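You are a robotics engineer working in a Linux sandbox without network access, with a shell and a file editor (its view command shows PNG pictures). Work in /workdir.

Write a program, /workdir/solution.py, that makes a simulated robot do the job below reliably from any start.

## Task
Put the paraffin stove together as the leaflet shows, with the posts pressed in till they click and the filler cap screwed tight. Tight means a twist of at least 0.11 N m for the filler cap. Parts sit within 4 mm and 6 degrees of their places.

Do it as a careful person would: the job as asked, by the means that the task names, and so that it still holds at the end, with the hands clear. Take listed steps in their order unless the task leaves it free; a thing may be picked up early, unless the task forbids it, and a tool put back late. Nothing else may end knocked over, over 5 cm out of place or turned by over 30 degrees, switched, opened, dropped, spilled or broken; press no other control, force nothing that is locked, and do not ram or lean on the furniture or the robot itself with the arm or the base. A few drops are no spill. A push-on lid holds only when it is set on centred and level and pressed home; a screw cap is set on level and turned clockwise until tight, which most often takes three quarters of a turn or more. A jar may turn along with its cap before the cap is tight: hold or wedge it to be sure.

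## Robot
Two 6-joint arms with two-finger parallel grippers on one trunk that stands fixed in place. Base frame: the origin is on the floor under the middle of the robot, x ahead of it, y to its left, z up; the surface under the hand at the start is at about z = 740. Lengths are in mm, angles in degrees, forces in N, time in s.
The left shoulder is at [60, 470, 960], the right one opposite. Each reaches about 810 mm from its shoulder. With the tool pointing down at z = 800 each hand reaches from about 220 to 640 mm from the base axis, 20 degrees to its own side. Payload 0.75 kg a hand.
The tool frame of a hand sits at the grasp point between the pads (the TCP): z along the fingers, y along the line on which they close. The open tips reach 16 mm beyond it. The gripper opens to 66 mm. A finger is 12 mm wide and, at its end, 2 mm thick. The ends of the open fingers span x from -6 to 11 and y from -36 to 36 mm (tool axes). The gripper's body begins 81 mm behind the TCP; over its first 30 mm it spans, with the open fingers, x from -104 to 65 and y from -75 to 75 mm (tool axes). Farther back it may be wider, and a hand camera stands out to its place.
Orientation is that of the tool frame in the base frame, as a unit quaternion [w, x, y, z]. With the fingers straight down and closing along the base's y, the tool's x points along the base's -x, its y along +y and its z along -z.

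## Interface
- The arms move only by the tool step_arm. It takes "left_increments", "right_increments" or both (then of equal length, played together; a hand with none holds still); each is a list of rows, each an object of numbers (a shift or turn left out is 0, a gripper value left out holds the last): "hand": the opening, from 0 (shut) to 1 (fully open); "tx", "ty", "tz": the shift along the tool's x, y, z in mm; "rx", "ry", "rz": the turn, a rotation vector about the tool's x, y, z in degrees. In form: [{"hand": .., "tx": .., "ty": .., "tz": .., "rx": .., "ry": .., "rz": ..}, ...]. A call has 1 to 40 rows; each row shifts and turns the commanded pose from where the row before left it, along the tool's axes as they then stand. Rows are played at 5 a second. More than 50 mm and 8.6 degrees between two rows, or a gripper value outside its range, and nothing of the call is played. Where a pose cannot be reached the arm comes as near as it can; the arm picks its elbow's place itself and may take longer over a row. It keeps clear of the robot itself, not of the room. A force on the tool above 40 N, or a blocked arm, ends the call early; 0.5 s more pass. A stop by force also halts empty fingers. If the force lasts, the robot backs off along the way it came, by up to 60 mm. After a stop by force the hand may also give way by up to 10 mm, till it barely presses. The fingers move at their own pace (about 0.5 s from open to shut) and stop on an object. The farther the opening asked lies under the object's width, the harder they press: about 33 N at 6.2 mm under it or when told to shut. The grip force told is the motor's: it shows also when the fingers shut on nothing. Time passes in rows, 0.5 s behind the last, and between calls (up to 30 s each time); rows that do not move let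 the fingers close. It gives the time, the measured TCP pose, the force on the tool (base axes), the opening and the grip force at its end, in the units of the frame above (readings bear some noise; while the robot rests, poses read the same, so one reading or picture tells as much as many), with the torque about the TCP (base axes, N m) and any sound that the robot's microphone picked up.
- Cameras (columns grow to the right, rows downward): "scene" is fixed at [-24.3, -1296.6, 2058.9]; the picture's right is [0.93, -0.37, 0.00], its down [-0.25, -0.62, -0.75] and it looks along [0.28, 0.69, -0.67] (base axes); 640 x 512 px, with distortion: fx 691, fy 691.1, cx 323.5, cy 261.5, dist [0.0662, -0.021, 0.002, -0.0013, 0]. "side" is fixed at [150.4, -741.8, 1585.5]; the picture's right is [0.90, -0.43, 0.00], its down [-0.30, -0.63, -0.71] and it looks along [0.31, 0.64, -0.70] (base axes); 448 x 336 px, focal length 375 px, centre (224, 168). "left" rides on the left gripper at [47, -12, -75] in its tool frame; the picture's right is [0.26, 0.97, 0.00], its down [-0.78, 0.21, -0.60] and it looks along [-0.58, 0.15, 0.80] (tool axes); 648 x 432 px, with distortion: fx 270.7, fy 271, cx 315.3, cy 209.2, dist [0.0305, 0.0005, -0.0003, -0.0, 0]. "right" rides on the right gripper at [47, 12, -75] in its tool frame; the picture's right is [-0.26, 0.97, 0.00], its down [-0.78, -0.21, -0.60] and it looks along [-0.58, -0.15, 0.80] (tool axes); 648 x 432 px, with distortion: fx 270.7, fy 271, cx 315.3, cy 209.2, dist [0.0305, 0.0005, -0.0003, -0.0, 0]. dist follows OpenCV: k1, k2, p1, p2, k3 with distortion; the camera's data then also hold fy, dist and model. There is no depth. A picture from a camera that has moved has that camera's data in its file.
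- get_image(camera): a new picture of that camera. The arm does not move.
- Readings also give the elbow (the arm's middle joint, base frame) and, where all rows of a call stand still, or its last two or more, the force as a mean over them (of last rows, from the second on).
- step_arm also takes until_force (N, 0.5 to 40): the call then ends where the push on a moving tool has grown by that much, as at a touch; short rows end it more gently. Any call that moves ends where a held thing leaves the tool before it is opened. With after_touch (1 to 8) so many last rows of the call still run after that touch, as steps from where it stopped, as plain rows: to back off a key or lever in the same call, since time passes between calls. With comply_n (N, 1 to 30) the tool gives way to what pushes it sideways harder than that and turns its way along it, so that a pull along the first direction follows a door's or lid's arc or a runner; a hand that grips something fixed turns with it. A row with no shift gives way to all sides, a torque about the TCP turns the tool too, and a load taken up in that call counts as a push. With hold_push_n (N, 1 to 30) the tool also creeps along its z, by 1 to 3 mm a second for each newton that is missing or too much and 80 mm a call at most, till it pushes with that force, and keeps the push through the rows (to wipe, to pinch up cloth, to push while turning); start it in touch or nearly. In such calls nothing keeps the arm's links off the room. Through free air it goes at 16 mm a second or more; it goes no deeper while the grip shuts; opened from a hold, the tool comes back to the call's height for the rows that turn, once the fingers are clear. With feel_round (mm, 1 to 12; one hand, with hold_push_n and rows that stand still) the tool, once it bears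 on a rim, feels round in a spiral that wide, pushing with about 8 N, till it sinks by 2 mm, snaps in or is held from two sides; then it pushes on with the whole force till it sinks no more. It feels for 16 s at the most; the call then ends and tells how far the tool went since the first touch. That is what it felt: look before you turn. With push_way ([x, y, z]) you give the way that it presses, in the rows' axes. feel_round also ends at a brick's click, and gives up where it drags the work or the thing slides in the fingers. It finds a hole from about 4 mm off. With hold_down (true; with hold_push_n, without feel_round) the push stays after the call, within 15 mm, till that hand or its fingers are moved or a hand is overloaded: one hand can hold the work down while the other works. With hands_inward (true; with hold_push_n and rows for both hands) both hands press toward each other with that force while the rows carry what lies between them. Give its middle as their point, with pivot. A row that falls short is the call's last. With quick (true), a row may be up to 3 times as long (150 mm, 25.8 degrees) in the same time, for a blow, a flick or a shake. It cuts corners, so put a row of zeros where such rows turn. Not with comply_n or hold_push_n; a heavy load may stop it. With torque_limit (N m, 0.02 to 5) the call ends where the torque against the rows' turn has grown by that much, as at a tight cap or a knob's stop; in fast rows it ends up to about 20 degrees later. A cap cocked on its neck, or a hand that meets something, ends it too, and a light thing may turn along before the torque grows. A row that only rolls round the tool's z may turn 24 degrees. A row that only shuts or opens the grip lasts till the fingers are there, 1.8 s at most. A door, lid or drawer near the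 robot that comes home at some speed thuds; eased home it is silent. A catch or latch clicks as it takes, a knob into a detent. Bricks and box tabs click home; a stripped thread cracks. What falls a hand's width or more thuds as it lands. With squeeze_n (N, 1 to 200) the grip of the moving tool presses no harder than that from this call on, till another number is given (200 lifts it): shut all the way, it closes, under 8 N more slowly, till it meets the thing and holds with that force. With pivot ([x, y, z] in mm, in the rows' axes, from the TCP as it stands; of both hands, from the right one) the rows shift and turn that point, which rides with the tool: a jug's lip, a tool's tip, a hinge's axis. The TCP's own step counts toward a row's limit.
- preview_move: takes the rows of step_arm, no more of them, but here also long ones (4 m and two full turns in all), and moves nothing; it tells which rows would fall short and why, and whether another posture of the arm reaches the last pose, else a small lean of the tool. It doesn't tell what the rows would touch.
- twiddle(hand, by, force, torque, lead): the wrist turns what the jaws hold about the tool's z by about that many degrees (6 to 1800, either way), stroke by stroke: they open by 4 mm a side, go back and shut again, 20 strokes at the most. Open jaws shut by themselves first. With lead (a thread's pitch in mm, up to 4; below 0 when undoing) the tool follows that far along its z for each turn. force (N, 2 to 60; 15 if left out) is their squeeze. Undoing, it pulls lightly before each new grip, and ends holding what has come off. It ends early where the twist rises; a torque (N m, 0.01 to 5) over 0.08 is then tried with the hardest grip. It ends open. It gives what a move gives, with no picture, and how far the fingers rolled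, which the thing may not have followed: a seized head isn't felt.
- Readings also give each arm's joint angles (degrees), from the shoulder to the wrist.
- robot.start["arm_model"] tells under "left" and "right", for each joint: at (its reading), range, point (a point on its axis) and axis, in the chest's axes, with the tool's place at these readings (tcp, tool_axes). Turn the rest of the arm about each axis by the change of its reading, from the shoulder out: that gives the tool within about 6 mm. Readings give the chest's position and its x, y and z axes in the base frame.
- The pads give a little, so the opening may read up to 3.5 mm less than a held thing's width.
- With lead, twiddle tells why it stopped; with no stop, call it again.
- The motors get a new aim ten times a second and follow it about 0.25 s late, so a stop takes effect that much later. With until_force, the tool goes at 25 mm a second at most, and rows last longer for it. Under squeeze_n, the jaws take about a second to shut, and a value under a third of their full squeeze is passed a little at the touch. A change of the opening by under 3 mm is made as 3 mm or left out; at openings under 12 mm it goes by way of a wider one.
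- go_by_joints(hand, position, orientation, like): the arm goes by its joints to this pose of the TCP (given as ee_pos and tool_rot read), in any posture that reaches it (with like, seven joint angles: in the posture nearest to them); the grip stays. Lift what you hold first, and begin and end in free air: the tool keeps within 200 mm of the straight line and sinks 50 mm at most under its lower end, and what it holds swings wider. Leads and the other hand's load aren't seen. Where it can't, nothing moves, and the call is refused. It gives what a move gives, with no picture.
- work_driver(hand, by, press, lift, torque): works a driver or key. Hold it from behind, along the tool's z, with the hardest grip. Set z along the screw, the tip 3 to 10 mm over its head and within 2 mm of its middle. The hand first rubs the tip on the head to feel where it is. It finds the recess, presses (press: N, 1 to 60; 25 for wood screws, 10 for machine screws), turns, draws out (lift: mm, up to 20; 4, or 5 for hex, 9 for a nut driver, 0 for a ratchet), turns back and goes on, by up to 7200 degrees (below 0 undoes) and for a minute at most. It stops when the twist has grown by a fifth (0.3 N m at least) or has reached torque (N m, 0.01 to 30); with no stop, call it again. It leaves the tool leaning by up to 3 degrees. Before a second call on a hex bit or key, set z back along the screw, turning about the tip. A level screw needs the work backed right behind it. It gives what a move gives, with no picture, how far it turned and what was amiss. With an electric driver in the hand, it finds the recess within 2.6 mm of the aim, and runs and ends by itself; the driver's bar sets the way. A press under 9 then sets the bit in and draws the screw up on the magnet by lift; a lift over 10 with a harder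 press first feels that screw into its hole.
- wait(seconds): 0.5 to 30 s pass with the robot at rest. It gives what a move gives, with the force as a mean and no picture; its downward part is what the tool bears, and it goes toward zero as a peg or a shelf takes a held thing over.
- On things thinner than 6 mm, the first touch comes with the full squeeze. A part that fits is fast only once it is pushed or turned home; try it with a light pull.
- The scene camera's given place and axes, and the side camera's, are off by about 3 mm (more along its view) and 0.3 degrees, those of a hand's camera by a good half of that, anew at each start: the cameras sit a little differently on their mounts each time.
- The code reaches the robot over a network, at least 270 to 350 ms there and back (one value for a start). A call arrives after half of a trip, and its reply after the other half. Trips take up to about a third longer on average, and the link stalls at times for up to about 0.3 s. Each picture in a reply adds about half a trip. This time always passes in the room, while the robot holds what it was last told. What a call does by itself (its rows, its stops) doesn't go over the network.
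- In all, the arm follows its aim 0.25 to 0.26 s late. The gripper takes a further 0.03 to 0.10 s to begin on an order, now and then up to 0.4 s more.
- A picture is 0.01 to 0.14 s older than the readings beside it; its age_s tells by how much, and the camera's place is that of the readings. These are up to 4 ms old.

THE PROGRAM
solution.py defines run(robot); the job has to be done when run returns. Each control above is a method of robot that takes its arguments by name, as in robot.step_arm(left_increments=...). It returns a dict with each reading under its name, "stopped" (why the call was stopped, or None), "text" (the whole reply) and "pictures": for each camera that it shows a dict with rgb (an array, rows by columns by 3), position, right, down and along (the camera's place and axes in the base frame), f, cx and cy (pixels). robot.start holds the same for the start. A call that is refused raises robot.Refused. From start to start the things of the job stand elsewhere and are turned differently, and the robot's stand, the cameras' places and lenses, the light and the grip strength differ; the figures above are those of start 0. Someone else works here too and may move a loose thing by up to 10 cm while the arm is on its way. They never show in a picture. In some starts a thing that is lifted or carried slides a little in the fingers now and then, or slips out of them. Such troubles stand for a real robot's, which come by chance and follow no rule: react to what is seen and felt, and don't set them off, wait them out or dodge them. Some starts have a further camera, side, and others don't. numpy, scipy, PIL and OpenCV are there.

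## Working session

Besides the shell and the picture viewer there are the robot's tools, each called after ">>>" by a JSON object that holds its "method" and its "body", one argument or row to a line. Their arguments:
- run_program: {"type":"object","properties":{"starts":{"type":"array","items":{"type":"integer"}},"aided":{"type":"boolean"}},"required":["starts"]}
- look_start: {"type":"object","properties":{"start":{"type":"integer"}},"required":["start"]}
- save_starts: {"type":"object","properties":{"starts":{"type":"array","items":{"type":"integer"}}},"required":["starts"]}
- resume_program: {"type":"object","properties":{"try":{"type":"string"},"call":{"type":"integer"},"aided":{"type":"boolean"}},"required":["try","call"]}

Start 0 reads:
t: 0.0
left_ee_pos: [411.6, 337.3, 1048.9]
left_tool_rot: [-0.004, 0.001, 1.0, 0.003]
left_ft_force: [0.3, 0.0, -0.1]
left_wrist_torque: [0.01, -0.02, 0.02]
left_opening: 65.9
left_grasp_force: 0.1
left_joint angles: [20.7, 3.5, 0.0, 87.8, -0.1, 89.2, 20.6]
left_elbow: [132.9, 442.0, 1256.0]
right_ee_pos: [353.6, -10.3, 974.5]
right_tool_rot: [-0.004, -0.001, 1.0, -0.007]
right_ft_force: [-0.5, -0.3, 0.0]
right_wrist_torque: [0.01, 0.0, 0.0]
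right_opening: 65.9
right_grasp_force: 0.0
right_joint angles: [57.4, 44.0, 0.0, 38.4, 0.0, 98.5, 57.3]
right_elbow: [195.1, -258.2, 1135.1]
chest position: [-0.0, 0.1, 960.2]
chest axes: [[1.0, 0.0, 0.0], [0.0, 1.0, 0.0], [0.0, 0.0, 1.0]]
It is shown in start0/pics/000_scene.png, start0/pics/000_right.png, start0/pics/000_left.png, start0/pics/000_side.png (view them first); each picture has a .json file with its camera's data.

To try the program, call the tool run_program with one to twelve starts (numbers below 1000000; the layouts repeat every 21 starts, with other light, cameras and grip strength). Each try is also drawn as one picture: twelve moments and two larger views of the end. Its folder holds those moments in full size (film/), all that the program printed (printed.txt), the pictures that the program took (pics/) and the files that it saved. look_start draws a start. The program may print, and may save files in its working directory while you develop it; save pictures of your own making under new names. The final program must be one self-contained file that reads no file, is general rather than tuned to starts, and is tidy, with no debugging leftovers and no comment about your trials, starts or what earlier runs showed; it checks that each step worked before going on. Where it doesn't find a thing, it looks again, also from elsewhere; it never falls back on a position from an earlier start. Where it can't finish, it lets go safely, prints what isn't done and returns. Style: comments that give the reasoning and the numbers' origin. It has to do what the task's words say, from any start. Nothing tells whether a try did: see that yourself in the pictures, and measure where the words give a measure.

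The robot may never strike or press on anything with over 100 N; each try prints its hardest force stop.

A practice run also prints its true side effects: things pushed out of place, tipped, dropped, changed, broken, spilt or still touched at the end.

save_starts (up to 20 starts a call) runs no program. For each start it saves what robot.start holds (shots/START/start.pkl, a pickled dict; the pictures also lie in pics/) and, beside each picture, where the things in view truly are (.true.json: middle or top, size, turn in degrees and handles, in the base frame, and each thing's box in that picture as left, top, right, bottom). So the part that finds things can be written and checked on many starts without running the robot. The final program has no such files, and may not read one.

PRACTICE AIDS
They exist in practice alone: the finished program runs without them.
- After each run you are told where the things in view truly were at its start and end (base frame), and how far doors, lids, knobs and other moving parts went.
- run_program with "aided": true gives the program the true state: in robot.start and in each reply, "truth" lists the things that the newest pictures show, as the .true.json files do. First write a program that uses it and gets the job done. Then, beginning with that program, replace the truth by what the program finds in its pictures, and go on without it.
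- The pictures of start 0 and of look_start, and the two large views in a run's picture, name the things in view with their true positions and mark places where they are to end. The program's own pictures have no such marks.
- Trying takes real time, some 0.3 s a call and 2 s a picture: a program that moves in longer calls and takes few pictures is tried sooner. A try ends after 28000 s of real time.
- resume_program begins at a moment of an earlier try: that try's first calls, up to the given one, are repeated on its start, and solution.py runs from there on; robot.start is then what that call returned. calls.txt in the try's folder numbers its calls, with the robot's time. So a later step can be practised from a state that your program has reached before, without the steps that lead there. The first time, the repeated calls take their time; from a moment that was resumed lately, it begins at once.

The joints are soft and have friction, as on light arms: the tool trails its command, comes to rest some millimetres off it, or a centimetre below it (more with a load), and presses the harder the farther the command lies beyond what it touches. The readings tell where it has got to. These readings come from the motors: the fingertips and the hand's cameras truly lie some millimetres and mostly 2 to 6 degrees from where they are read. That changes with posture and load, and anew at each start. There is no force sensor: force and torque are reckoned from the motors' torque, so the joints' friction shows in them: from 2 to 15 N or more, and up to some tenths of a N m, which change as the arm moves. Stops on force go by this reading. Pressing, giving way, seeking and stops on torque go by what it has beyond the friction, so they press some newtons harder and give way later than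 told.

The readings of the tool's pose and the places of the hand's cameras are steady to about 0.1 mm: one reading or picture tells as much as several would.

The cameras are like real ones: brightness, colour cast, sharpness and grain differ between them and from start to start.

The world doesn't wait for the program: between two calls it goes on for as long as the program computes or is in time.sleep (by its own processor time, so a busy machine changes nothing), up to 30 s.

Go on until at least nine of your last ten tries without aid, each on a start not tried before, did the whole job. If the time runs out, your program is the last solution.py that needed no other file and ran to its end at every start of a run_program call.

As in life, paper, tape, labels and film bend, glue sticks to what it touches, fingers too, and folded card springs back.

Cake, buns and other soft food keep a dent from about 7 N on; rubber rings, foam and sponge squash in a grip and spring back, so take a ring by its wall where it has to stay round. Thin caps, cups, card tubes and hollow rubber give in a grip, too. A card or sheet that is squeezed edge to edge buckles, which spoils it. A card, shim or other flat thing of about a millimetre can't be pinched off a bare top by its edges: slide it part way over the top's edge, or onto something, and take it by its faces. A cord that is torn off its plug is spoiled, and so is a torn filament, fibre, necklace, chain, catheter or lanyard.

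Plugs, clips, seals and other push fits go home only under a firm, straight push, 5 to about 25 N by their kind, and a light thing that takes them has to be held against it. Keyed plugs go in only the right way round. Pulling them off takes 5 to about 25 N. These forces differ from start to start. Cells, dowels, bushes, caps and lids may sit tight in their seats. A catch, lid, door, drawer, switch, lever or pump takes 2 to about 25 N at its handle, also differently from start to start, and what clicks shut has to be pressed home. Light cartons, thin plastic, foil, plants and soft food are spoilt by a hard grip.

```bash
cd /workdir; ls -laR . | head -50; cat start0/pics/*.json; nproc; free -g; python3 -c "import cv2, scipy, numpy; print(cv2.__version__, scipy.__version__, numpy.__version__)"; python3 --version
```

```text
.:
total 16
drwxr-xr-x  4 agent agent 4096 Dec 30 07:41 .
drwxr-xr-x 22 root  root  4096 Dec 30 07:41 ..
drwxr-xr-x  2 agent agent 4096 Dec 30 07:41 pics
drwxr-xr-x  3 agent agent 4096 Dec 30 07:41 start0

./pics:
total 8
drwxr-xr-x 2 agent agent 4096 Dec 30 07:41 .
drwxr-xr-x 4 agent agent 4096 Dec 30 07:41 ..

./start0:
total 12
drwxr-xr-x 3 agent agent 4096 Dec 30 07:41 .
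drwxr-xr-x 4 agent agent 4096 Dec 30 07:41 ..
drwxr-xr-x 2 agent agent 4096 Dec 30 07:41 pics

./start0/pics:
total 1540
drwxr-xr-x 2 agent agent   4096 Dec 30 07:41 .
drwxr-xr-x 3 agent agent   4096 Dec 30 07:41 ..
-rw-r--r-- 1 agent agent    271 Jan  1  1970 000_left.json
-rw-r--r-- 1 agent agent 342644 Jan  1  1970 000_left.png
-rw-r--r-- 1 agent agent    271 Jan  1  1970 000_right.json
-rw-r--r-- 1 agent agent 386130 Jan  1  1970 000_right.png
-rw-r--r-- 1 agent agent    275 Jan  1  1970 000_scene.json
-rw-r--r-- 1 agent agent 533392 Jan  1  1970 000_scene.png
-rw-r--r-- 1 agent agent    197 Jan  1  1970 000_side.json
-rw-r--r-- 1 agent agent 278795 Jan  1  1970 000_side.png
{"position": [364.9, 324.2, 1124.7], "right": [-0.2551, 0.9669, 0.0064], "down": [0.7805, 0.2019, 0.5916], "along": [0.5707, 0.1559, -0.8062], "f": 270.7, "cx": 315.3, "cy": 209.2, "fy": 271.0, "dist": [0.0305, 0.0005, -0.0003, -0.0, 0], "model": "radial", "age_s": 0.04}{"position": [306.5, 3.5, 1049.0], "right": [0.2546, 0.967, -0.0144], "down": [0.7802, -0.1967, 0.5938], "along": [0.5714, -0.1624, -0.8045], "f": 270.7, "cx": 315.3, "cy": 209.2, "fy": 271.0, "dist": [0.0305, 0.0005, -0.0003, -0.0, 0], "model": "radial", "age_s": 0.034}{"position": [-24.3, -1296.6, 2058.9], "right": [0.9293, -0.3694, 0.0], "down": [-0.2459, -0.6187, -0.7462], "along": [0.2756, 0.6934, -0.6658], "f": 691.0, "cx": 323.5, "cy": 261.5, "fy": 691.1, "dist": [0.0662, -0.021, 0.002, -0.0013, 0], "model": "radial", "age_s": 0.024}{"position": [150.4, -741.8, 1585.5], "right": [0.9036, -0.4283, 0.0], "down": [-0.3001, -0.6333, -0.7134], "along": [0.3055, 0.6446, -0.7008], "f": 375.2, "cx": 224.0, "cy": 168.0, "age_s": 0.015}2
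               total        used        free      shared  buff/cache   available
Mem:               3           0           3           0           0           3
Swap:              0           0           0
4.12.0 1.16.1 2.3.5
Python 3.13.15
```

View /workdir/start0/pics/000_scene.png

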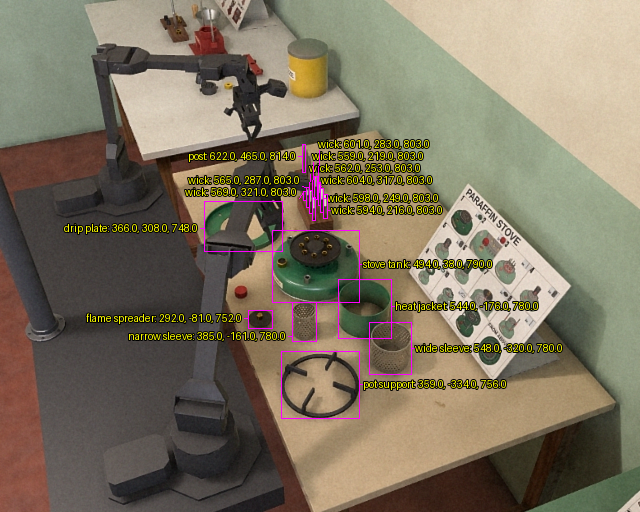

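View /workdir/start0/pics/000_right.png

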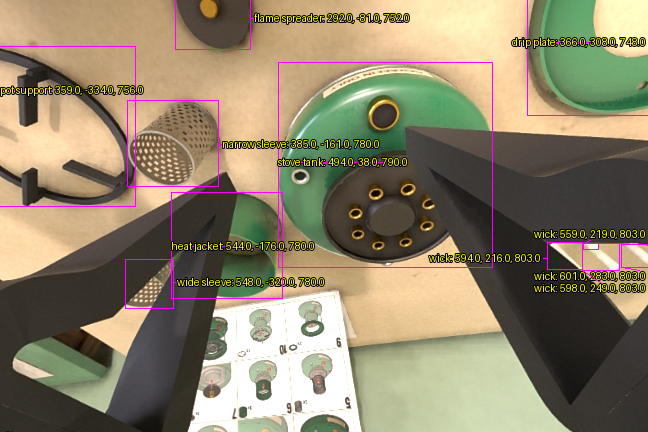

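View /workdir/start0/pics/000_left.png

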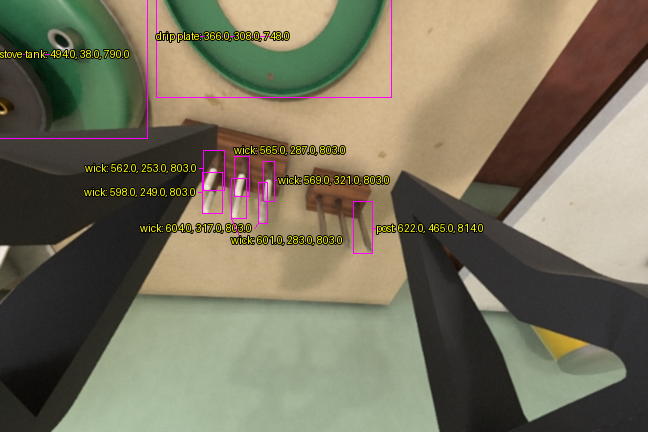

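View /workdir/start0/pics/000_side.png

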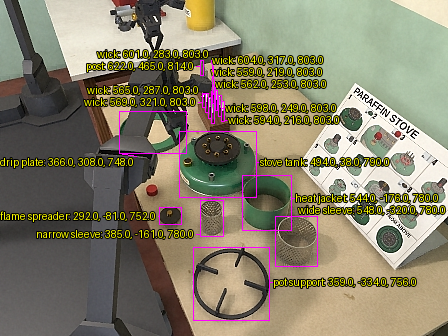

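>>> {"method": "save_starts", "body": {
  "starts": [0,1,2,3,4,5,6,7,8,9,10,11,12,13,14,15,16,17,18,19]
}}

```text
shots/0: start.pkl, pics/000_scene.true.json, pics/000_right.true.json, pics/000_left.true.json, pics/000_side.true.json
shots/1: start.pkl, pics/000_scene.true.json, pics/000_right.true.json, pics/000_left.true.json, pics/000_side.true.json
shots/2: start.pkl, pics/000_scene.true.json, pics/000_right.true.json, pics/000_left.true.json, pics/000_side.true.json
shots/3: start.pkl, pics/000_scene.true.json, pics/000_right.true.json, pics/000_left.true.json, pics/000_side.true.json
shots/4: start.pkl, pics/000_scene.true.json, pics/000_right.true.json, pics/000_left.true.json, pics/000_side.true.json
shots/5: start.pkl, pics/000_scene.true.json, pics/000_right.true.json, pics/000_left.true.json, pics/000_side.true.json
shots/6: start.pkl, pics/000_scene.true.json, pics/000_right.true.json, pics/000_left.true.json, pics/000_side.true.json
shots/7: start.pkl, pics/000_scene.true.json, pics/000_right.true.json, pics/000_left.true.json, pics/000_side.true.json
shots/8: start.pkl, pics/000_scene.true.json, pics/000_right.true.json, pics/000_left.true.json, pics/000_side.true.json
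shots/9: start.pkl, pics/000_scene.true.json, pics/000_right.true.json, pics/000_left.true.json, pics/000_side.true.json
shots/10: start.pkl, pics/000_scene.true.json, pics/000_right.true.json, pics/000_left.true.json, pics/000_side.true.json
shots/11: start.pkl, pics/000_scene.true.json, pics/000_right.true.json, pics/000_left.true.json, pics/000_side.true.json
shots/12: start.pkl, pics/000_scene.true.json, pics/000_right.true.json, pics/000_left.true.json, pics/000_side.true.json
shots/13: start.pkl, pics/000_scene.true.json, pics/000_right.true.json, pics/000_left.true.json, pics/000_side.true.json
shots/14: start.pkl, pics/000_scene.true.json, pics/000_right.true.json, pics/000_left.true.json, pics/000_side.true.json
shots/15: start.pkl, pics/000_scene.true.json, pics/000_right.true.json, pics/000_left.true.json, pics/000_side.true.json
shots/16: start.pkl, pics/000_scene.true.json, pics/000_right.true.json, pics/000_left.true.json, pics/000_side.true.json
shots/17: start.pkl, pics/000_scene.true.json, pics/000_right.true.json, pics/000_left.true.json, pics/000_side.true.json
shots/18: start.pkl, pics/000_scene.true.json, pics/000_right.true.json, pics/000_left.true.json, pics/000_side.true.json
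shots/19: start.pkl, pics/000_scene.true.json, pics/000_right.true.json, pics/000_left.true.json, pics/000_side.true.json
```

```bash
cd /workdir; ls shots/0 shots/0/pics; cat shots/0/pics/000_scene.true.json; echo; python3 -c "
import pickle
d=pickle.load(open('shots/0/start.pkl','rb'))
for k,v in d.items():
    if k=='pictures':
        for c,p in v.items(): print(c,{a:(b if a!='rgb' else b.shape) for a,b in p.items()})
    else: print(k,repr(v))
"
```

```text
shots/0:
pics
start.pkl

shots/0/pics:
000_left.json
000_left.png
000_left.true.json
000_right.json
000_right.png
000_right.true.json
000_scene.json
000_scene.png
000_scene.true.json
000_side.json
000_side.png
000_side.true.json
{"time_s": 0.0, "things": [{"name": "stove tank", "centre": [494.0, 38.0, 790.0], "size": [240.0, 240.0, 101.0], "yaw": -94.0, "tilt": 0, "foot_top_z": [740.0, 841.0], "box": [272, 230, 359, 302]}, {"name": "wick", "centre": [569.0, 321.0, 803.0], "size": [8.0, 8.0, 114.0], "yaw": -96.0, "tilt": 0, "foot_top_z": [746.0, 860.0], "box": [303, 191, 306, 200]}, {"name": "wick", "centre": [565.0, 287.0, 803.0], "size": [8.0, 8.0, 114.0], "yaw": -96.0, "tilt": 0, "foot_top_z": [746.0, 860.0], "box": [306, 187, 309, 207]}, {"name": "wick", "centre": [562.0, 253.0, 803.0], "size": [8.0, 8.0, 114.0], "yaw": -96.0, "tilt": 0, "foot_top_z": [746.0, 860.0], "box": [309, 190, 312, 213]}, {"name": "wick", "centre": [559.0, 219.0, 803.0], "size": [8.0, 8.0, 114.0], "yaw": -96.0, "tilt": 0, "foot_top_z": [746.0, 860.0], "box": [312, 197, 315, 220]}, {"name": "wick", "centre": [604.0, 317.0, 803.0], "size": [8.0, 8.0, 114.0], "yaw": -96.0, "tilt": 0, "foot_top_z": [746.0, 860.0], "box": [314, 176, 317, 199]}, {"name": "wick", "centre": [601.0, 283.0, 803.0], "size": [8.0, 8.0, 114.0], "yaw": -96.0, "tilt":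 0, "foot_top_z": [746.0, 860.0], "box": [318, 182, 320, 205]}, {"name": "wick", "centre": [598.0, 249.0, 803.0], "size": [8.0, 8.0, 114.0], "yaw": -96.0, "tilt": 0, "foot_top_z": [746.0, 860.0], "box": [320, 188, 323, 212]}, {"name": "wick", "centre": [594.0, 216.0, 803.0], "size": [8.0, 8.0, 114.0], "yaw": -96.0, "tilt": 0, "foot_top_z": [746.0, 860.0], "box": [323, 194, 327, 218]}, {"name": "narrow sleeve", "centre": [385.0, -161.0, 780.0], "size": [58.0, 58.0, 80.0], "yaw": -94.0, "tilt": 0, "foot_top_z": [740.0, 820.0], "box": [292, 302, 316, 341]}, {"name": "wide sleeve", "centre": [548.0, -320.0, 780.0], "size": [96.0, 96.0, 80.0], "yaw": -76.0, "tilt": 0, "foot_top_z": [740.0, 820.0], "box": [369, 322, 411, 374]}, {"name": "heat jacket", "centre": [544.0, -176.0, 780.0], "size": [132.0, 132.0, 80.0], "yaw": -90.0, "tilt": 0, "foot_top_z": [740.0, 820.0], "box": [338, 279, 391, 338]}, {"name": "flame spreader", "centre": [292.0, -81.0, 752.0], "size": [61.0, 61.0, 24.0], "yaw": -85.0, "tilt": 0, "foot_top_z": [740.0, 764.0], "box": [248, 310, 272, 328]}, {"name": "drip plate", "centre": [366.0, 308.0, 748.0], "size": [234.0, 234.0, 17.0], "yaw": -89.0, "tilt": 0, "foot_top_z": [740.0, 757.0], "box": [204, 201, 282, 251]}, {"name": "pot support", "centre": [359.0, -334.0, 756.0], "size": [186.0, 186.0, 32.0], "yaw": -92.0, "tilt": 0, "foot_top_z": [740.0, 772.0], "box": [281, 351, 359, 418]}, {"name": "post", "centre": [622.0, 465.0, 814.0], "size": [10.0, 10.0, 137.0], "yaw": -95.0, "tilt": 0, "foot_top_z": [746.0, 883.0], "box": [302, 144, 305, 172]}]}
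stopped None
text 't: 0.0\nleft_ee_pos: [411.6, 337.3, 1048.9]\nleft_tool_rot: [-0.004, 0.001, 1.0, 0.003]\nleft_ft_force: [0.3, 0.0, -0.1]\nleft_wrist_torque: [0.01, -0.02, 0.02]\nleft_opening: 65.9\nleft_grasp_force: 0.1\nleft_joint angles: [20.7, 3.5, 0.0, 87.8, -0.1, 89.2, 20.6]\nleft_elbow: [132.9, 442.0, 1256.0]\nright_ee_pos: [353.6, -10.3, 974.5]\nright_tool_rot: [-0.004, -0.001, 1.0, -0.007]\nright_ft_force: [-0.5, -0.3, 0.0]\nright_wrist_torque: [0.01, 0.0, 0.0]\nright_opening: 65.9\nright_grasp_force: 0.0\nright_joint angles: [57.4, 44.0, 0.0, 38.4, 0.0, 98.5, 57.3]\nright_elbow: [195.1, -258.2, 1135.1]\nchest position: [-0.0, 0.1, 960.2]\nchest axes: [[1.0, 0.0, 0.0], [0.0, 1.0, 0.0], [0.0, 0.0, 1.0]]'
t 0.0
left_ee_pos [411.6, 337.3, 1048.9]
left_tool_rot [-0.004, 0.001, 1.0, 0.003]
left_ft_force [0.3, 0.0, -0.1]
left_wrist_torque [0.01, -0.02, 0.02]
left_opening 65.9
left_grasp_force 0.1
left_joint angles [20.7, 3.5, 0.0, 87.8, -0.1, 89.2, 20.6]
left_elbow [132.9, 442.0, 1256.0]
right_ee_pos [353.6, -10.3, 974.5]
right_tool_rot [-0.004, -0.001, 1.0, -0.007]
right_ft_force [-0.5, -0.3, 0.0]
right_wrist_torque [0.01, 0.0, 0.0]
right_opening 65.9
right_grasp_force 0.0
right_joint angles [57.4, 44.0, 0.0, 38.4, 0.0, 98.5, 57.3]
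right_elbow [195.1, -258.2, 1135.1]
chest position [-0.0, 0.1, 960.2]
chest axes [[1.0, 0.0, 0.0], [0.0, 1.0, 0.0], [0.0, 0.0, 1.0]]
scene {'position': array([  -24.3, -1296.6,  2058.9]), 'right': array([ 0.9293, -0.3694,  0.    ]), 'down': array([-0.2459, -0.6187, -0.7462]), 'along': array([ 0.2756,  0.6934, -0.6658]), 'f': 691.0, 'cx': 323.5, 'cy': 261.5, 'fy': 691.1, 'dist': array([ 0.0662, -0.021 ,  0.002 , -0.0013,  0.    ]), 'model': 'radial', 'age_s': 0.024, 'rgb': (512, 640, 3)}
right {'position': array([ 306.5,    3.5, 1049. ]), 'right': array([ 0.2546,  0.967 , -0.0144]), 'down': array([ 0.7802, -0.1967,  0.5938]), 'along': array([ 0.5714, -0.1624, -0.8045]), 'f': 270.7, 'cx': 315.3, 'cy': 209.2, 'fy': 271.0, 'dist': array([ 0.0305,  0.0005, -0.0003, -0.    ,  0.    ]), 'model': 'radial', 'age_s': 0.034, 'rgb': (432, 648, 3)}
left {'position': array([ 364.9,  324.2, 1124.7]), 'right': array([-0.2551,  0.9669,  0.0064]), 'down': array([0.7805, 0.2019, 0.5916]), 'along': array([ 0.5707,  0.1559, -0.8062]), 'f': 270.7, 'cx': 315.3, 'cy': 209.2, 'fy': 271.0, 'dist': array([ 0.0305,  0.0005, -0.0003, -0.    ,  0.    ]), 'model': 'radial', 'age_s': 0.04, 'rgb': (432, 648, 3)}
side {'position': array([ 150.4, -741.8, 1585.5]), 'right': array([ 0.9036, -0.4283,  0.    ]), 'down': array([-0.3001, -0.6333, -0.7134]), 'along': array([ 0.3055,  0.6446, -0.7008]), 'f': 375.2, 'cx': 224.0, 'cy': 168.0, 'age_s': 0.015, 'rgb': (336, 448, 3)}
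arm_model {'left': {'at': [20.69, 3.54, 0.0, 87.84, -0.05, 89.23, 20.55], 'range': [[-175.0, 175.0], [-104.0, 70.0], [0.0, 0.0], [2.0, 178.0], [-175.0, 175.0], [-105.0, 126.0], [-175.0, 175.0]], 'point': [[60.0, 470.0, -48.0], [60.0, 470.0, 0.0], [60.0, 470.0, 0.0], [132.9, 442.5, 295.8], [320.0, 371.8, 290.9], [413.5, 336.5, 288.5], [412.5, 337.0, 183.8]], 'axis': [[0.0, 0.0, -1.0], [0.3534, 0.9355, 0.0], [0.0, 0.0, 0.0], [0.3534, 0.9355, 0.0], [-0.9352, 0.3533, 0.0241], [0.3534, 0.9355, 0.0009], [0.0097, -0.0046, 0.9999]], 'slides': [False, False, False, False, False, False, False], 'tcp': [411.6, 337.4, 88.8], 'tool_axes': [[-1.0, 0.0016, 0.0089], [0.0017, 1.0, 0.0046], [-0.0089, 0.0046, -1.0]]}, 'right': {'at': [57.42, 43.98, 0.0, 38.41, 0.03, 98.52, 57.32], 'range': [[-175.0, 175.0], [-104.0, 70.0], [0.0, 0.0], [2.0, 178.0], [-175.0, 175.0], [-105.0, 126.0], [-175.0, 175.0]], 'point': [[60.0, -470.0, -48.0], [60.0, -470.0, 0.0], [60.0, -470.0, 0.0], [195.2, -258.3, 174.5], [302.0, -91.3, 201.0], [355.4, -7.8, 214.2], [354.4, -9.1, 109.5]], 'axis': [[0.0, 0.0, 1.0], [-0.8427, 0.5384, 0.0], [0.0, 0.0, 0.0], [-0.8427, 0.5384, 0.0], [0.5337, 0.8353, 0.1323], [-0.8427, 0.5384, 0.0005], [-0.009, -0.0131, -0.9999]], 'slides': [False, False, False, False, False, False, False], 'tcp': [353.6, -10.4, 14.5], 'tool_axes': [[-1.0, -0.0011, 0.0082], [-0.0012, 0.9999, -0.0131], [-0.0082, -0.0131, -0.9999]]}}
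```

>>> {"method": "save_starts", "body": {
  "starts": [20,21,22,23,24,25,26,27,28,29,30,31,32,33,34,35,36,37,38,39]
}}

```text
shots/20: start.pkl, pics/000_scene.true.json, pics/000_right.true.json, pics/000_left.true.json, pics/000_side.true.json
shots/21: start.pkl, pics/000_scene.true.json, pics/000_right.true.json, pics/000_left.true.json, pics/000_side.true.json
shots/22: start.pkl, pics/000_scene.true.json, pics/000_right.true.json, pics/000_left.true.json, pics/000_side.true.json
shots/23: start.pkl, pics/000_scene.true.json, pics/000_right.true.json, pics/000_left.true.json, pics/000_side.true.json
shots/24: start.pkl, pics/000_scene.true.json, pics/000_right.true.json, pics/000_left.true.json, pics/000_side.true.json
shots/25: start.pkl, pics/000_scene.true.json, pics/000_right.true.json, pics/000_left.true.json, pics/000_side.true.json
shots/26: start.pkl, pics/000_scene.true.json, pics/000_right.true.json, pics/000_left.true.json, pics/000_side.true.json
shots/27: start.pkl, pics/000_scene.true.json, pics/000_right.true.json, pics/000_left.true.json, pics/000_side.true.json
shots/28: start.pkl, pics/000_scene.true.json, pics/000_right.true.json, pics/000_left.true.json, pics/000_side.true.json
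shots/29: start.pkl, pics/000_scene.true.json, pics/000_right.true.json, pics/000_left.true.json, pics/000_side.true.json
shots/30: start.pkl, pics/000_scene.true.json, pics/000_right.true.json, pics/000_left.true.json, pics/000_side.true.json
shots/31: start.pkl, pics/000_scene.true.json, pics/000_right.true.json, pics/000_left.true.json, pics/000_side.true.json
shots/32: start.pkl, pics/000_scene.true.json, pics/000_right.true.json, pics/000_left.true.json, pics/000_side.true.json
shots/33: start.pkl, pics/000_scene.true.json, pics/000_right.true.json, pics/000_left.true.json, pics/000_side.true.json
shots/34: start.pkl, pics/000_scene.true.json, pics/000_right.true.json, pics/000_left.true.json, pics/000_side.true.json
shots/35: start.pkl, pics/000_scene.true.json, pics/000_right.true.json, pics/000_left.true.json, pics/000_side.true.json
shots/36: start.pkl, pics/000_scene.true.json, pics/000_right.true.json, pics/000_left.true.json, pics/000_side.true.json
shots/37: start.pkl, pics/000_scene.true.json, pics/000_right.true.json, pics/000_left.true.json, pics/000_side.true.json
shots/38: start.pkl, pics/000_scene.true.json, pics/000_right.true.json, pics/000_left.true.json, pics/000_side.true.json
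shots/39: start.pkl, pics/000_scene.true.json, pics/000_right.true.json, pics/000_left.true.json, pics/000_side.true.json
```

```bash
cd /workdir; python3 -c "
import cv2,numpy as np
ims=[cv2.imread(f'shots/{i}/pics/000_scene.png') for i in range(21)]
print([im.shape for im in ims])
ims=[cv2.resize(im,(640,512)) for im in ims]
import os
os.makedirs('v',exist_ok=True)
cv2.imwrite('v/m1.png',np.vstack([np.hstack(ims[0:3]),np.hstack(ims[3:6])]))
cv2.imwrite('v/m2.png',np.vstack([np.hstack(ims[6:9]),np.hstack(ims[9:12])]))
cv2.imwrite('v/m3.png',np.vstack([np.hstack(ims[12:15]),np.hstack(ims[15:18]),np.hstack(ims[18:21])]))
"
```

```text
[(512, 640, 3), (512, 640, 3), (512, 640, 3), (512, 640, 3), (512, 640, 3), (512, 640, 3), (512, 640, 3), (512, 640, 3), (512, 640, 3), (512, 640, 3), (512, 640, 3), (512, 640, 3), (512, 640, 3), (512, 640, 3), (512, 640, 3), (512, 640, 3), (512, 640, 3), (512, 640, 3), (512, 640, 3), (512, 640, 3), (512, 640, 3)]
```

View /workdir/v/m1.png

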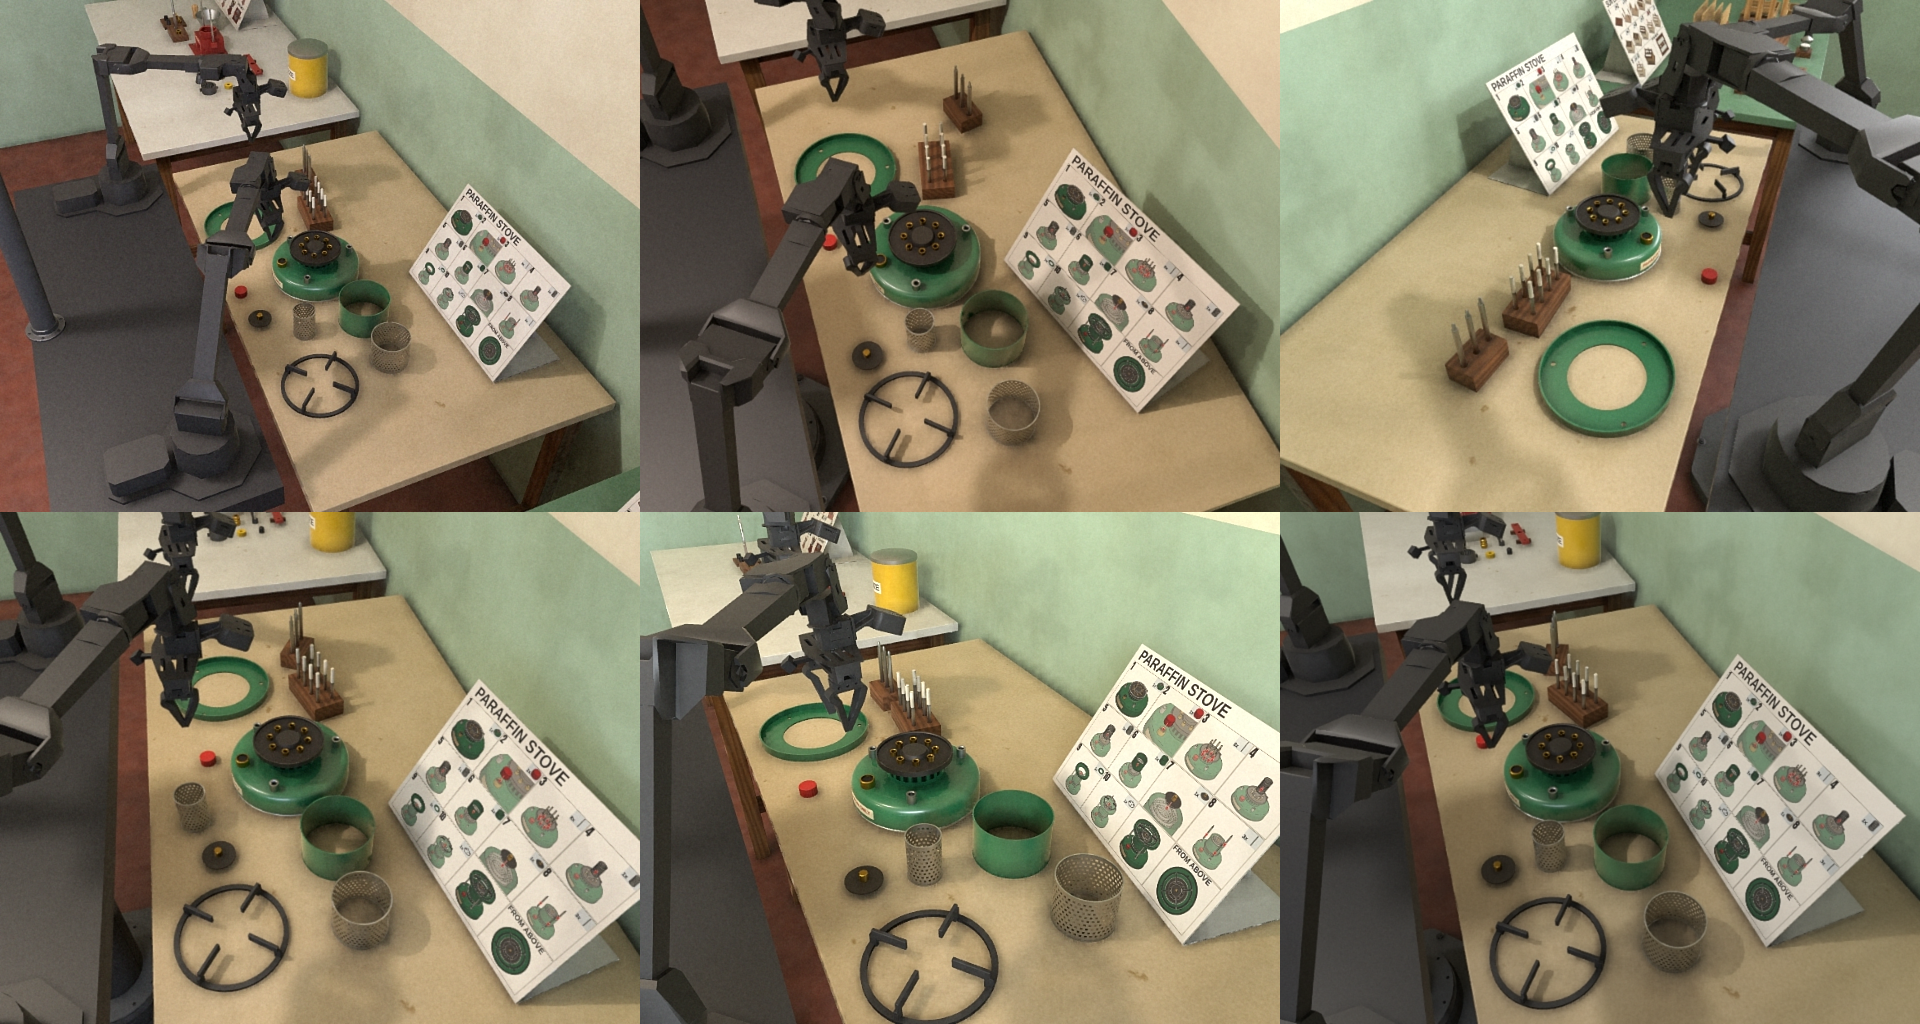

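View /workdir/v/m3.png

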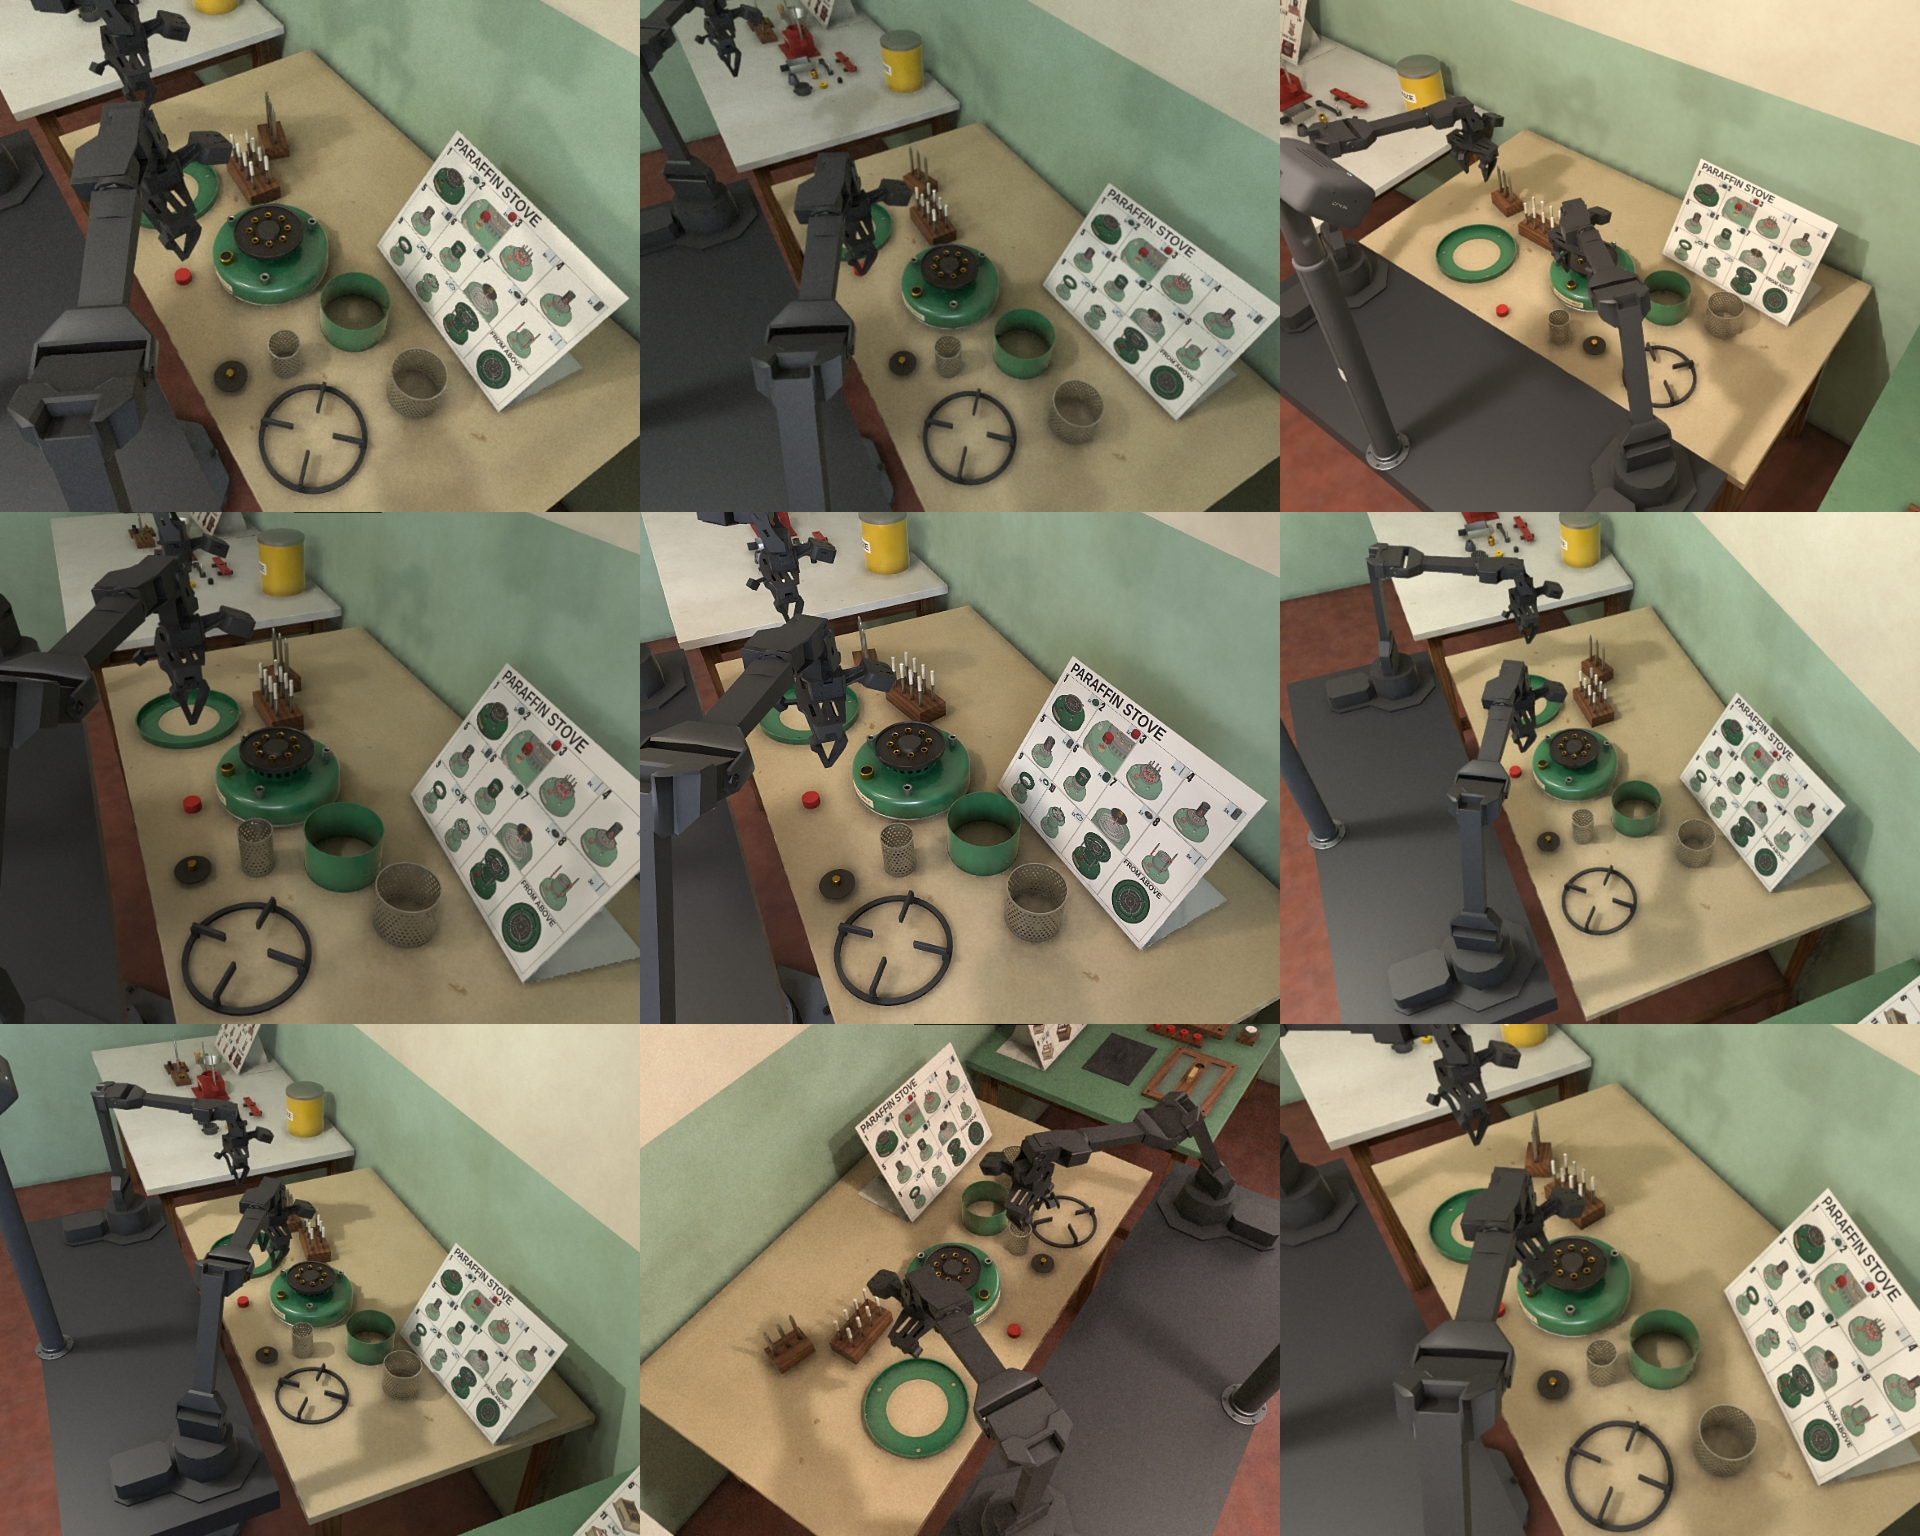

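```bash
cd /workdir; cat > lib_true.py <<'E'
import json,glob,pickle,numpy as np
def truth(i):
    out=[]
    for f in glob.glob(f'/workdir/shots/{i}/pics/*.true.json'):
        for t in json.load(open(f))['things']:
            if not any(o['name']==t['name'] and o['centre']==t['centre'] for o in out): out.append(t)
    return out
def start(i): return pickle.load(open(f'/workdir/shots/{i}/start.pkl','rb'))
E
python3 -c "
from lib_true import *
names=set()
for i in range(22):
    T=truth(i); s=start(i)
    names|={(t['name'],tuple(t['size'])) for t in T}
    r=f'{i} '
    for n in ['stove tank','narrow sleeve','wide sleeve','heat jacket','flame spreader','drip plate','pot support','filler cap']:
        for t in T:
            if t['name']==n: r+=f\"{n[:4]}{int(t['centre'][0])},{int(t['centre'][1])},{int(t['yaw'])} \"
    w=np.array([t['centre'] for t in T if t['name']=='wick']); p=np.array([t['centre'] for t in T if t['name']=='post'])
    print(r,len(w),w.mean(0).round(),len(p),p.mean(0).round() if len(p) else '',T[0]['foot_top_z'][0],list(s['pictures']),s['left_ee_pos'],s['right_ee_pos'])
print(names)
"
```

```text
0 stov494,38,-94 narr385,-161,-94 wide548,-320,-76 heat544,-176,-90 flam292,-81,-85 drip366,308,-89 pot 359,-334,-92  8 [582. 268. 803.] 1 [622. 465. 814.] 740.0 ['scene', 'right', 'left', 'side'] [411.6, 337.3, 1048.9] [353.6, -10.3, 974.5]
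1 stov487,19,-85 narr426,-158,-98 wide536,-373,-116 heat564,-200,-90 flam315,-161,-96 drip384,316,-96 pot 357,-307,-88  8 [585. 246. 803.] 1 [697. 435. 814.] 740.0 ['scene', 'right', 'left', 'side'] [393.9, 280.5, 1045.6] [339.4, -101.8, 1016.1]
2 stov511,29,-99 narr423,-165,-72 wide545,-336,-86 heat545,-197,-91 flam314,-152,-120 drip385,361,-83 pot 358,-323,-95  8 [569. 256. 803.] 1 [605. 454. 814.] 740.0 ['scene', 'right', 'left', 'side'] [311.7, 280.2, 1083.8] [350.5, -45.5, 975.7]
3 stov519,25,-88 narr317,-59,-91 wide565,-340,-92 heat564,-189,-95 flam352,-155,-84 drip407,339,-90 pot 356,-313,-84  8 [620. 245. 803.] 1 [630. 449. 814.] 740.0 ['scene', 'right', 'left', 'side'] [373.2, 301.8, 1026.3] [346.1, -74.4, 1038.3]
4 stov494,19,-87 narr422,-185,-109 wide594,-372,-113 heat572,-202,-87 flam327,-163,-99 drip382,334,-98 pot 357,-348,-95  8 [589. 252. 803.] 1 [582. 438. 814.] 740.0 ['scene', 'right', 'left', 'side'] [365.9, 293.6, 1049.9] [345.5, -76.6, 1001.3]
5 stov488,28,-87 narr408,-160,-79 wide545,-387,-111 heat543,-210,-95 flam312,-154,-101 drip391,352,-90 pot 356,-328,-85  8 [592. 251. 803.] 1 [608. 473. 814.] 740.0 ['scene', 'right', 'left', 'side'] [361.7, 272.6, 1066.2] [351.7, -36.8, 975.5]
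6 stov467,40,-92 narr411,-146,-90 wide537,-377,-106 heat556,-206,-91 flam311,-142,-108 drip390,346,-82 pot 355,-321,-85  8 [638. 252. 803.] 1 [581. 451. 814.] 740.0 ['scene', 'right', 'left', 'side'] [329.0, 259.4, 1081.7] [352.9, -24.3, 975.7]
7 stov513,39,-86 narr402,-189,-70 wide584,-339,-97 heat568,-192,-90 flam293,-142,-116 drip392,369,-98 pot 362,-362,-85  8 [607. 266. 803.] 1 [629. 455. 814.] 740.0 ['scene', 'right', 'left', 'side'] [255.8, 770.7, 1051.6] [288.2, -33.5, 1061.7]
8 stov524,39,-86 narr411,-145,-103 wide550,-378,-108 heat570,-197,-117 flam296,-68,-90 drip388,351,-88 pot 370,-325,-90  8 [578. 267. 803.] 1 [561. 454. 814.] 740.0 ['scene', 'right', 'left', 'side'] [370.0, 284.7, 1029.1] [347.9, -63.2, 975.7]
9 stov475,24,-88 narr392,-159,-62 wide562,-364,-93 heat551,-193,-92 flam286,-127,-85 drip412,324,-90 pot 356,-335,-98  8 [588. 267. 803.] 1 [617. 457. 814.] 740.0 ['scene', 'right', 'left', 'side'] [408.0, 360.6, 1073.5] [287.5, -40.0, 1066.4]
10 stov501,43,-91 narr442,-159,-95 wide560,-389,-103 heat610,-203,-103 flam292,-146,-96 drip370,307,-91 pot 354,-324,-88  8 [574. 265. 803.] 1 [687. 441. 814.] 740.0 ['scene', 'right', 'left', 'side'] [360.7, 305.9, 1079.7] [348.7, -62.1, 1030.6]
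11 stov518,34,-94 narr298,-59,-94 wide521,-388,-85 heat541,-213,-97 flam302,-179,-99 drip380,336,-88 pot 349,-333,-91  8 [622. 268. 803.] 1 [554. 473. 814.] 740.0 ['scene', 'right', 'left', 'side'] [341.6, 305.3, 1104.6] [350.5, -48.3, 975.8]
12 stov489,37,-95 narr389,-193,-87 wide553,-365,-100 heat546,-186,-80 flam290,-161,-77 drip384,342,-90 pot 359,-334,-91  8 [564. 257. 803.] 1 [679. 378. 814.] 740.0 ['scene', 'right', 'left', 'side'] [365.6, 266.1, 1055.2] [279.4, -76.4, 1066.9]
13 stov510,33,-84 narr404,-154,-100 wide563,-387,-124 heat563,-206,-98 flam318,-101,-102 drip371,362,-88 pot 367,-311,-88  8 [575. 255. 803.] 1 [615. 462. 814.] 740.0 ['scene', 'right', 'left', 'side'] [254.3, 773.1, 1066.2] [288.4, -27.4, 1039.5]
14 stov519,12,-90 narr304,-45,-100 wide598,-364,-78 heat557,-207,-101 flam332,-137,-86 drip399,349,-88 pot 357,-321,-81  8 [577. 238. 803.] 1 [625. 455. 814.] 740.0 ['scene', 'right', 'left', 'side'] [443.2, 345.6, 1019.3] [343.1, -83.9, 976.5]
15 stov506,23,-97 narr408,-163,-91 wide582,-360,-63 heat543,-212,-89 flam303,-141,-93 drip392,334,-91 pot 344,-329,-88  8 [584. 268. 803.] 1 [636. 439. 814.] 740.0 ['scene', 'right', 'left', 'side'] [406.0, 325.9, 1003.9] [349.2, -58.1, 1008.0]
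16 stov523,34,-86 narr416,-162,-97 wide574,-360,-79 heat568,-194,-98 flam303,-158,-79 drip393,351,-89 pot 348,-309,-87  8 [626. 262. 803.] 1 [580. 486. 814.] 740.0 ['scene', 'right', 'left', 'side'] [395.2, 331.2, 1000.1] [347.8, -65.5, 975.6]
17 stov458,45,-90 narr397,-179,-116 wide642,-336,-85 heat548,-177,-82 flam304,-167,-78 drip407,360,-86 pot 364,-375,-88  8 [596. 255. 803.] 1 [657. 429. 814.] 740.0 ['scene', 'right', 'left', 'side'] [432.4, 348.3, 1018.5] [279.8, -75.4, 1067.5]
18 stov489,24,-84 narr394,-158,-88 wide582,-367,-110 heat566,-213,-83 flam297,-142,-84 drip378,307,-92 pot 361,-312,-87  8 [590. 258. 803.] 1 [562. 452. 814.] 740.0 ['scene', 'right', 'left', 'side'] [373.6, 324.2, 1024.5] [348.1, -65.7, 1015.8]
19 stov491,40,-93 narr421,-172,-91 wide560,-390,-75 heat549,-212,-87 flam337,-156,-109 drip381,347,-83 pot 362,-318,-85  8 [600. 267. 803.] 1 [716. 429. 814.] 740.0 ['scene', 'right', 'left', 'side'] [370.4, 309.6, 1000.6] [349.5, -55.5, 1019.1]
20 stov482,41,-93 narr429,-162,-79 wide531,-397,-87 heat545,-195,-90 flam336,-138,-87 drip385,322,-96 pot 356,-340,-99  8 [608. 266. 803.] 1 [621. 474. 814.] 740.0 ['scene', 'right', 'left', 'side'] [397.0, 256.2, 1058.9] [351.2, -43.9, 975.7]
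21 stov494,38,-94 narr385,-161,-94 wide548,-320,-76 heat544,-176,-90 flam292,-81,-85 drip366,308,-89 pot 359,-334,-92  8 [581. 268. 803.] 1 [622. 465. 814.] 740.0 ['scene', 'right', 'left', 'side'] [433.3, 373.7, 1053.4] [352.9, -22.7, 974.8]
{('wick', (8.0, 8.0, 114.0)), ('drip plate', (234.0, 234.0, 17.0)), ('post', (10.0, 10.0, 137.0)), ('wide sleeve', (96.0, 96.0, 80.0)), ('narrow sleeve', (58.0, 58.0, 80.0)), ('stove tank', (240.0, 240.0, 101.0)), ('pot support', (186.0, 186.0, 32.0)), ('heat jacket', (132.0, 132.0, 80.0)), ('flame spreader', (61.0, 61.0, 24.0))}
```

```bash
cd /workdir; python3 -c "
import cv2,numpy as np
im=cv2.imread('shots/16/pics/000_scene.png')
src=np.float32([[433,145],[626,288],[503,437],[360,265]])
dst=np.float32([[0,0],[1300,0],[1300,1000],[0,1000]])
H=cv2.getPerspectiveTransform(src,dst)
cv2.imwrite('v/a.png',cv2.warpPerspective(im,H,(1300,1000),flags=cv2.INTER_CUBIC))
"
```

```text
(no output)
```

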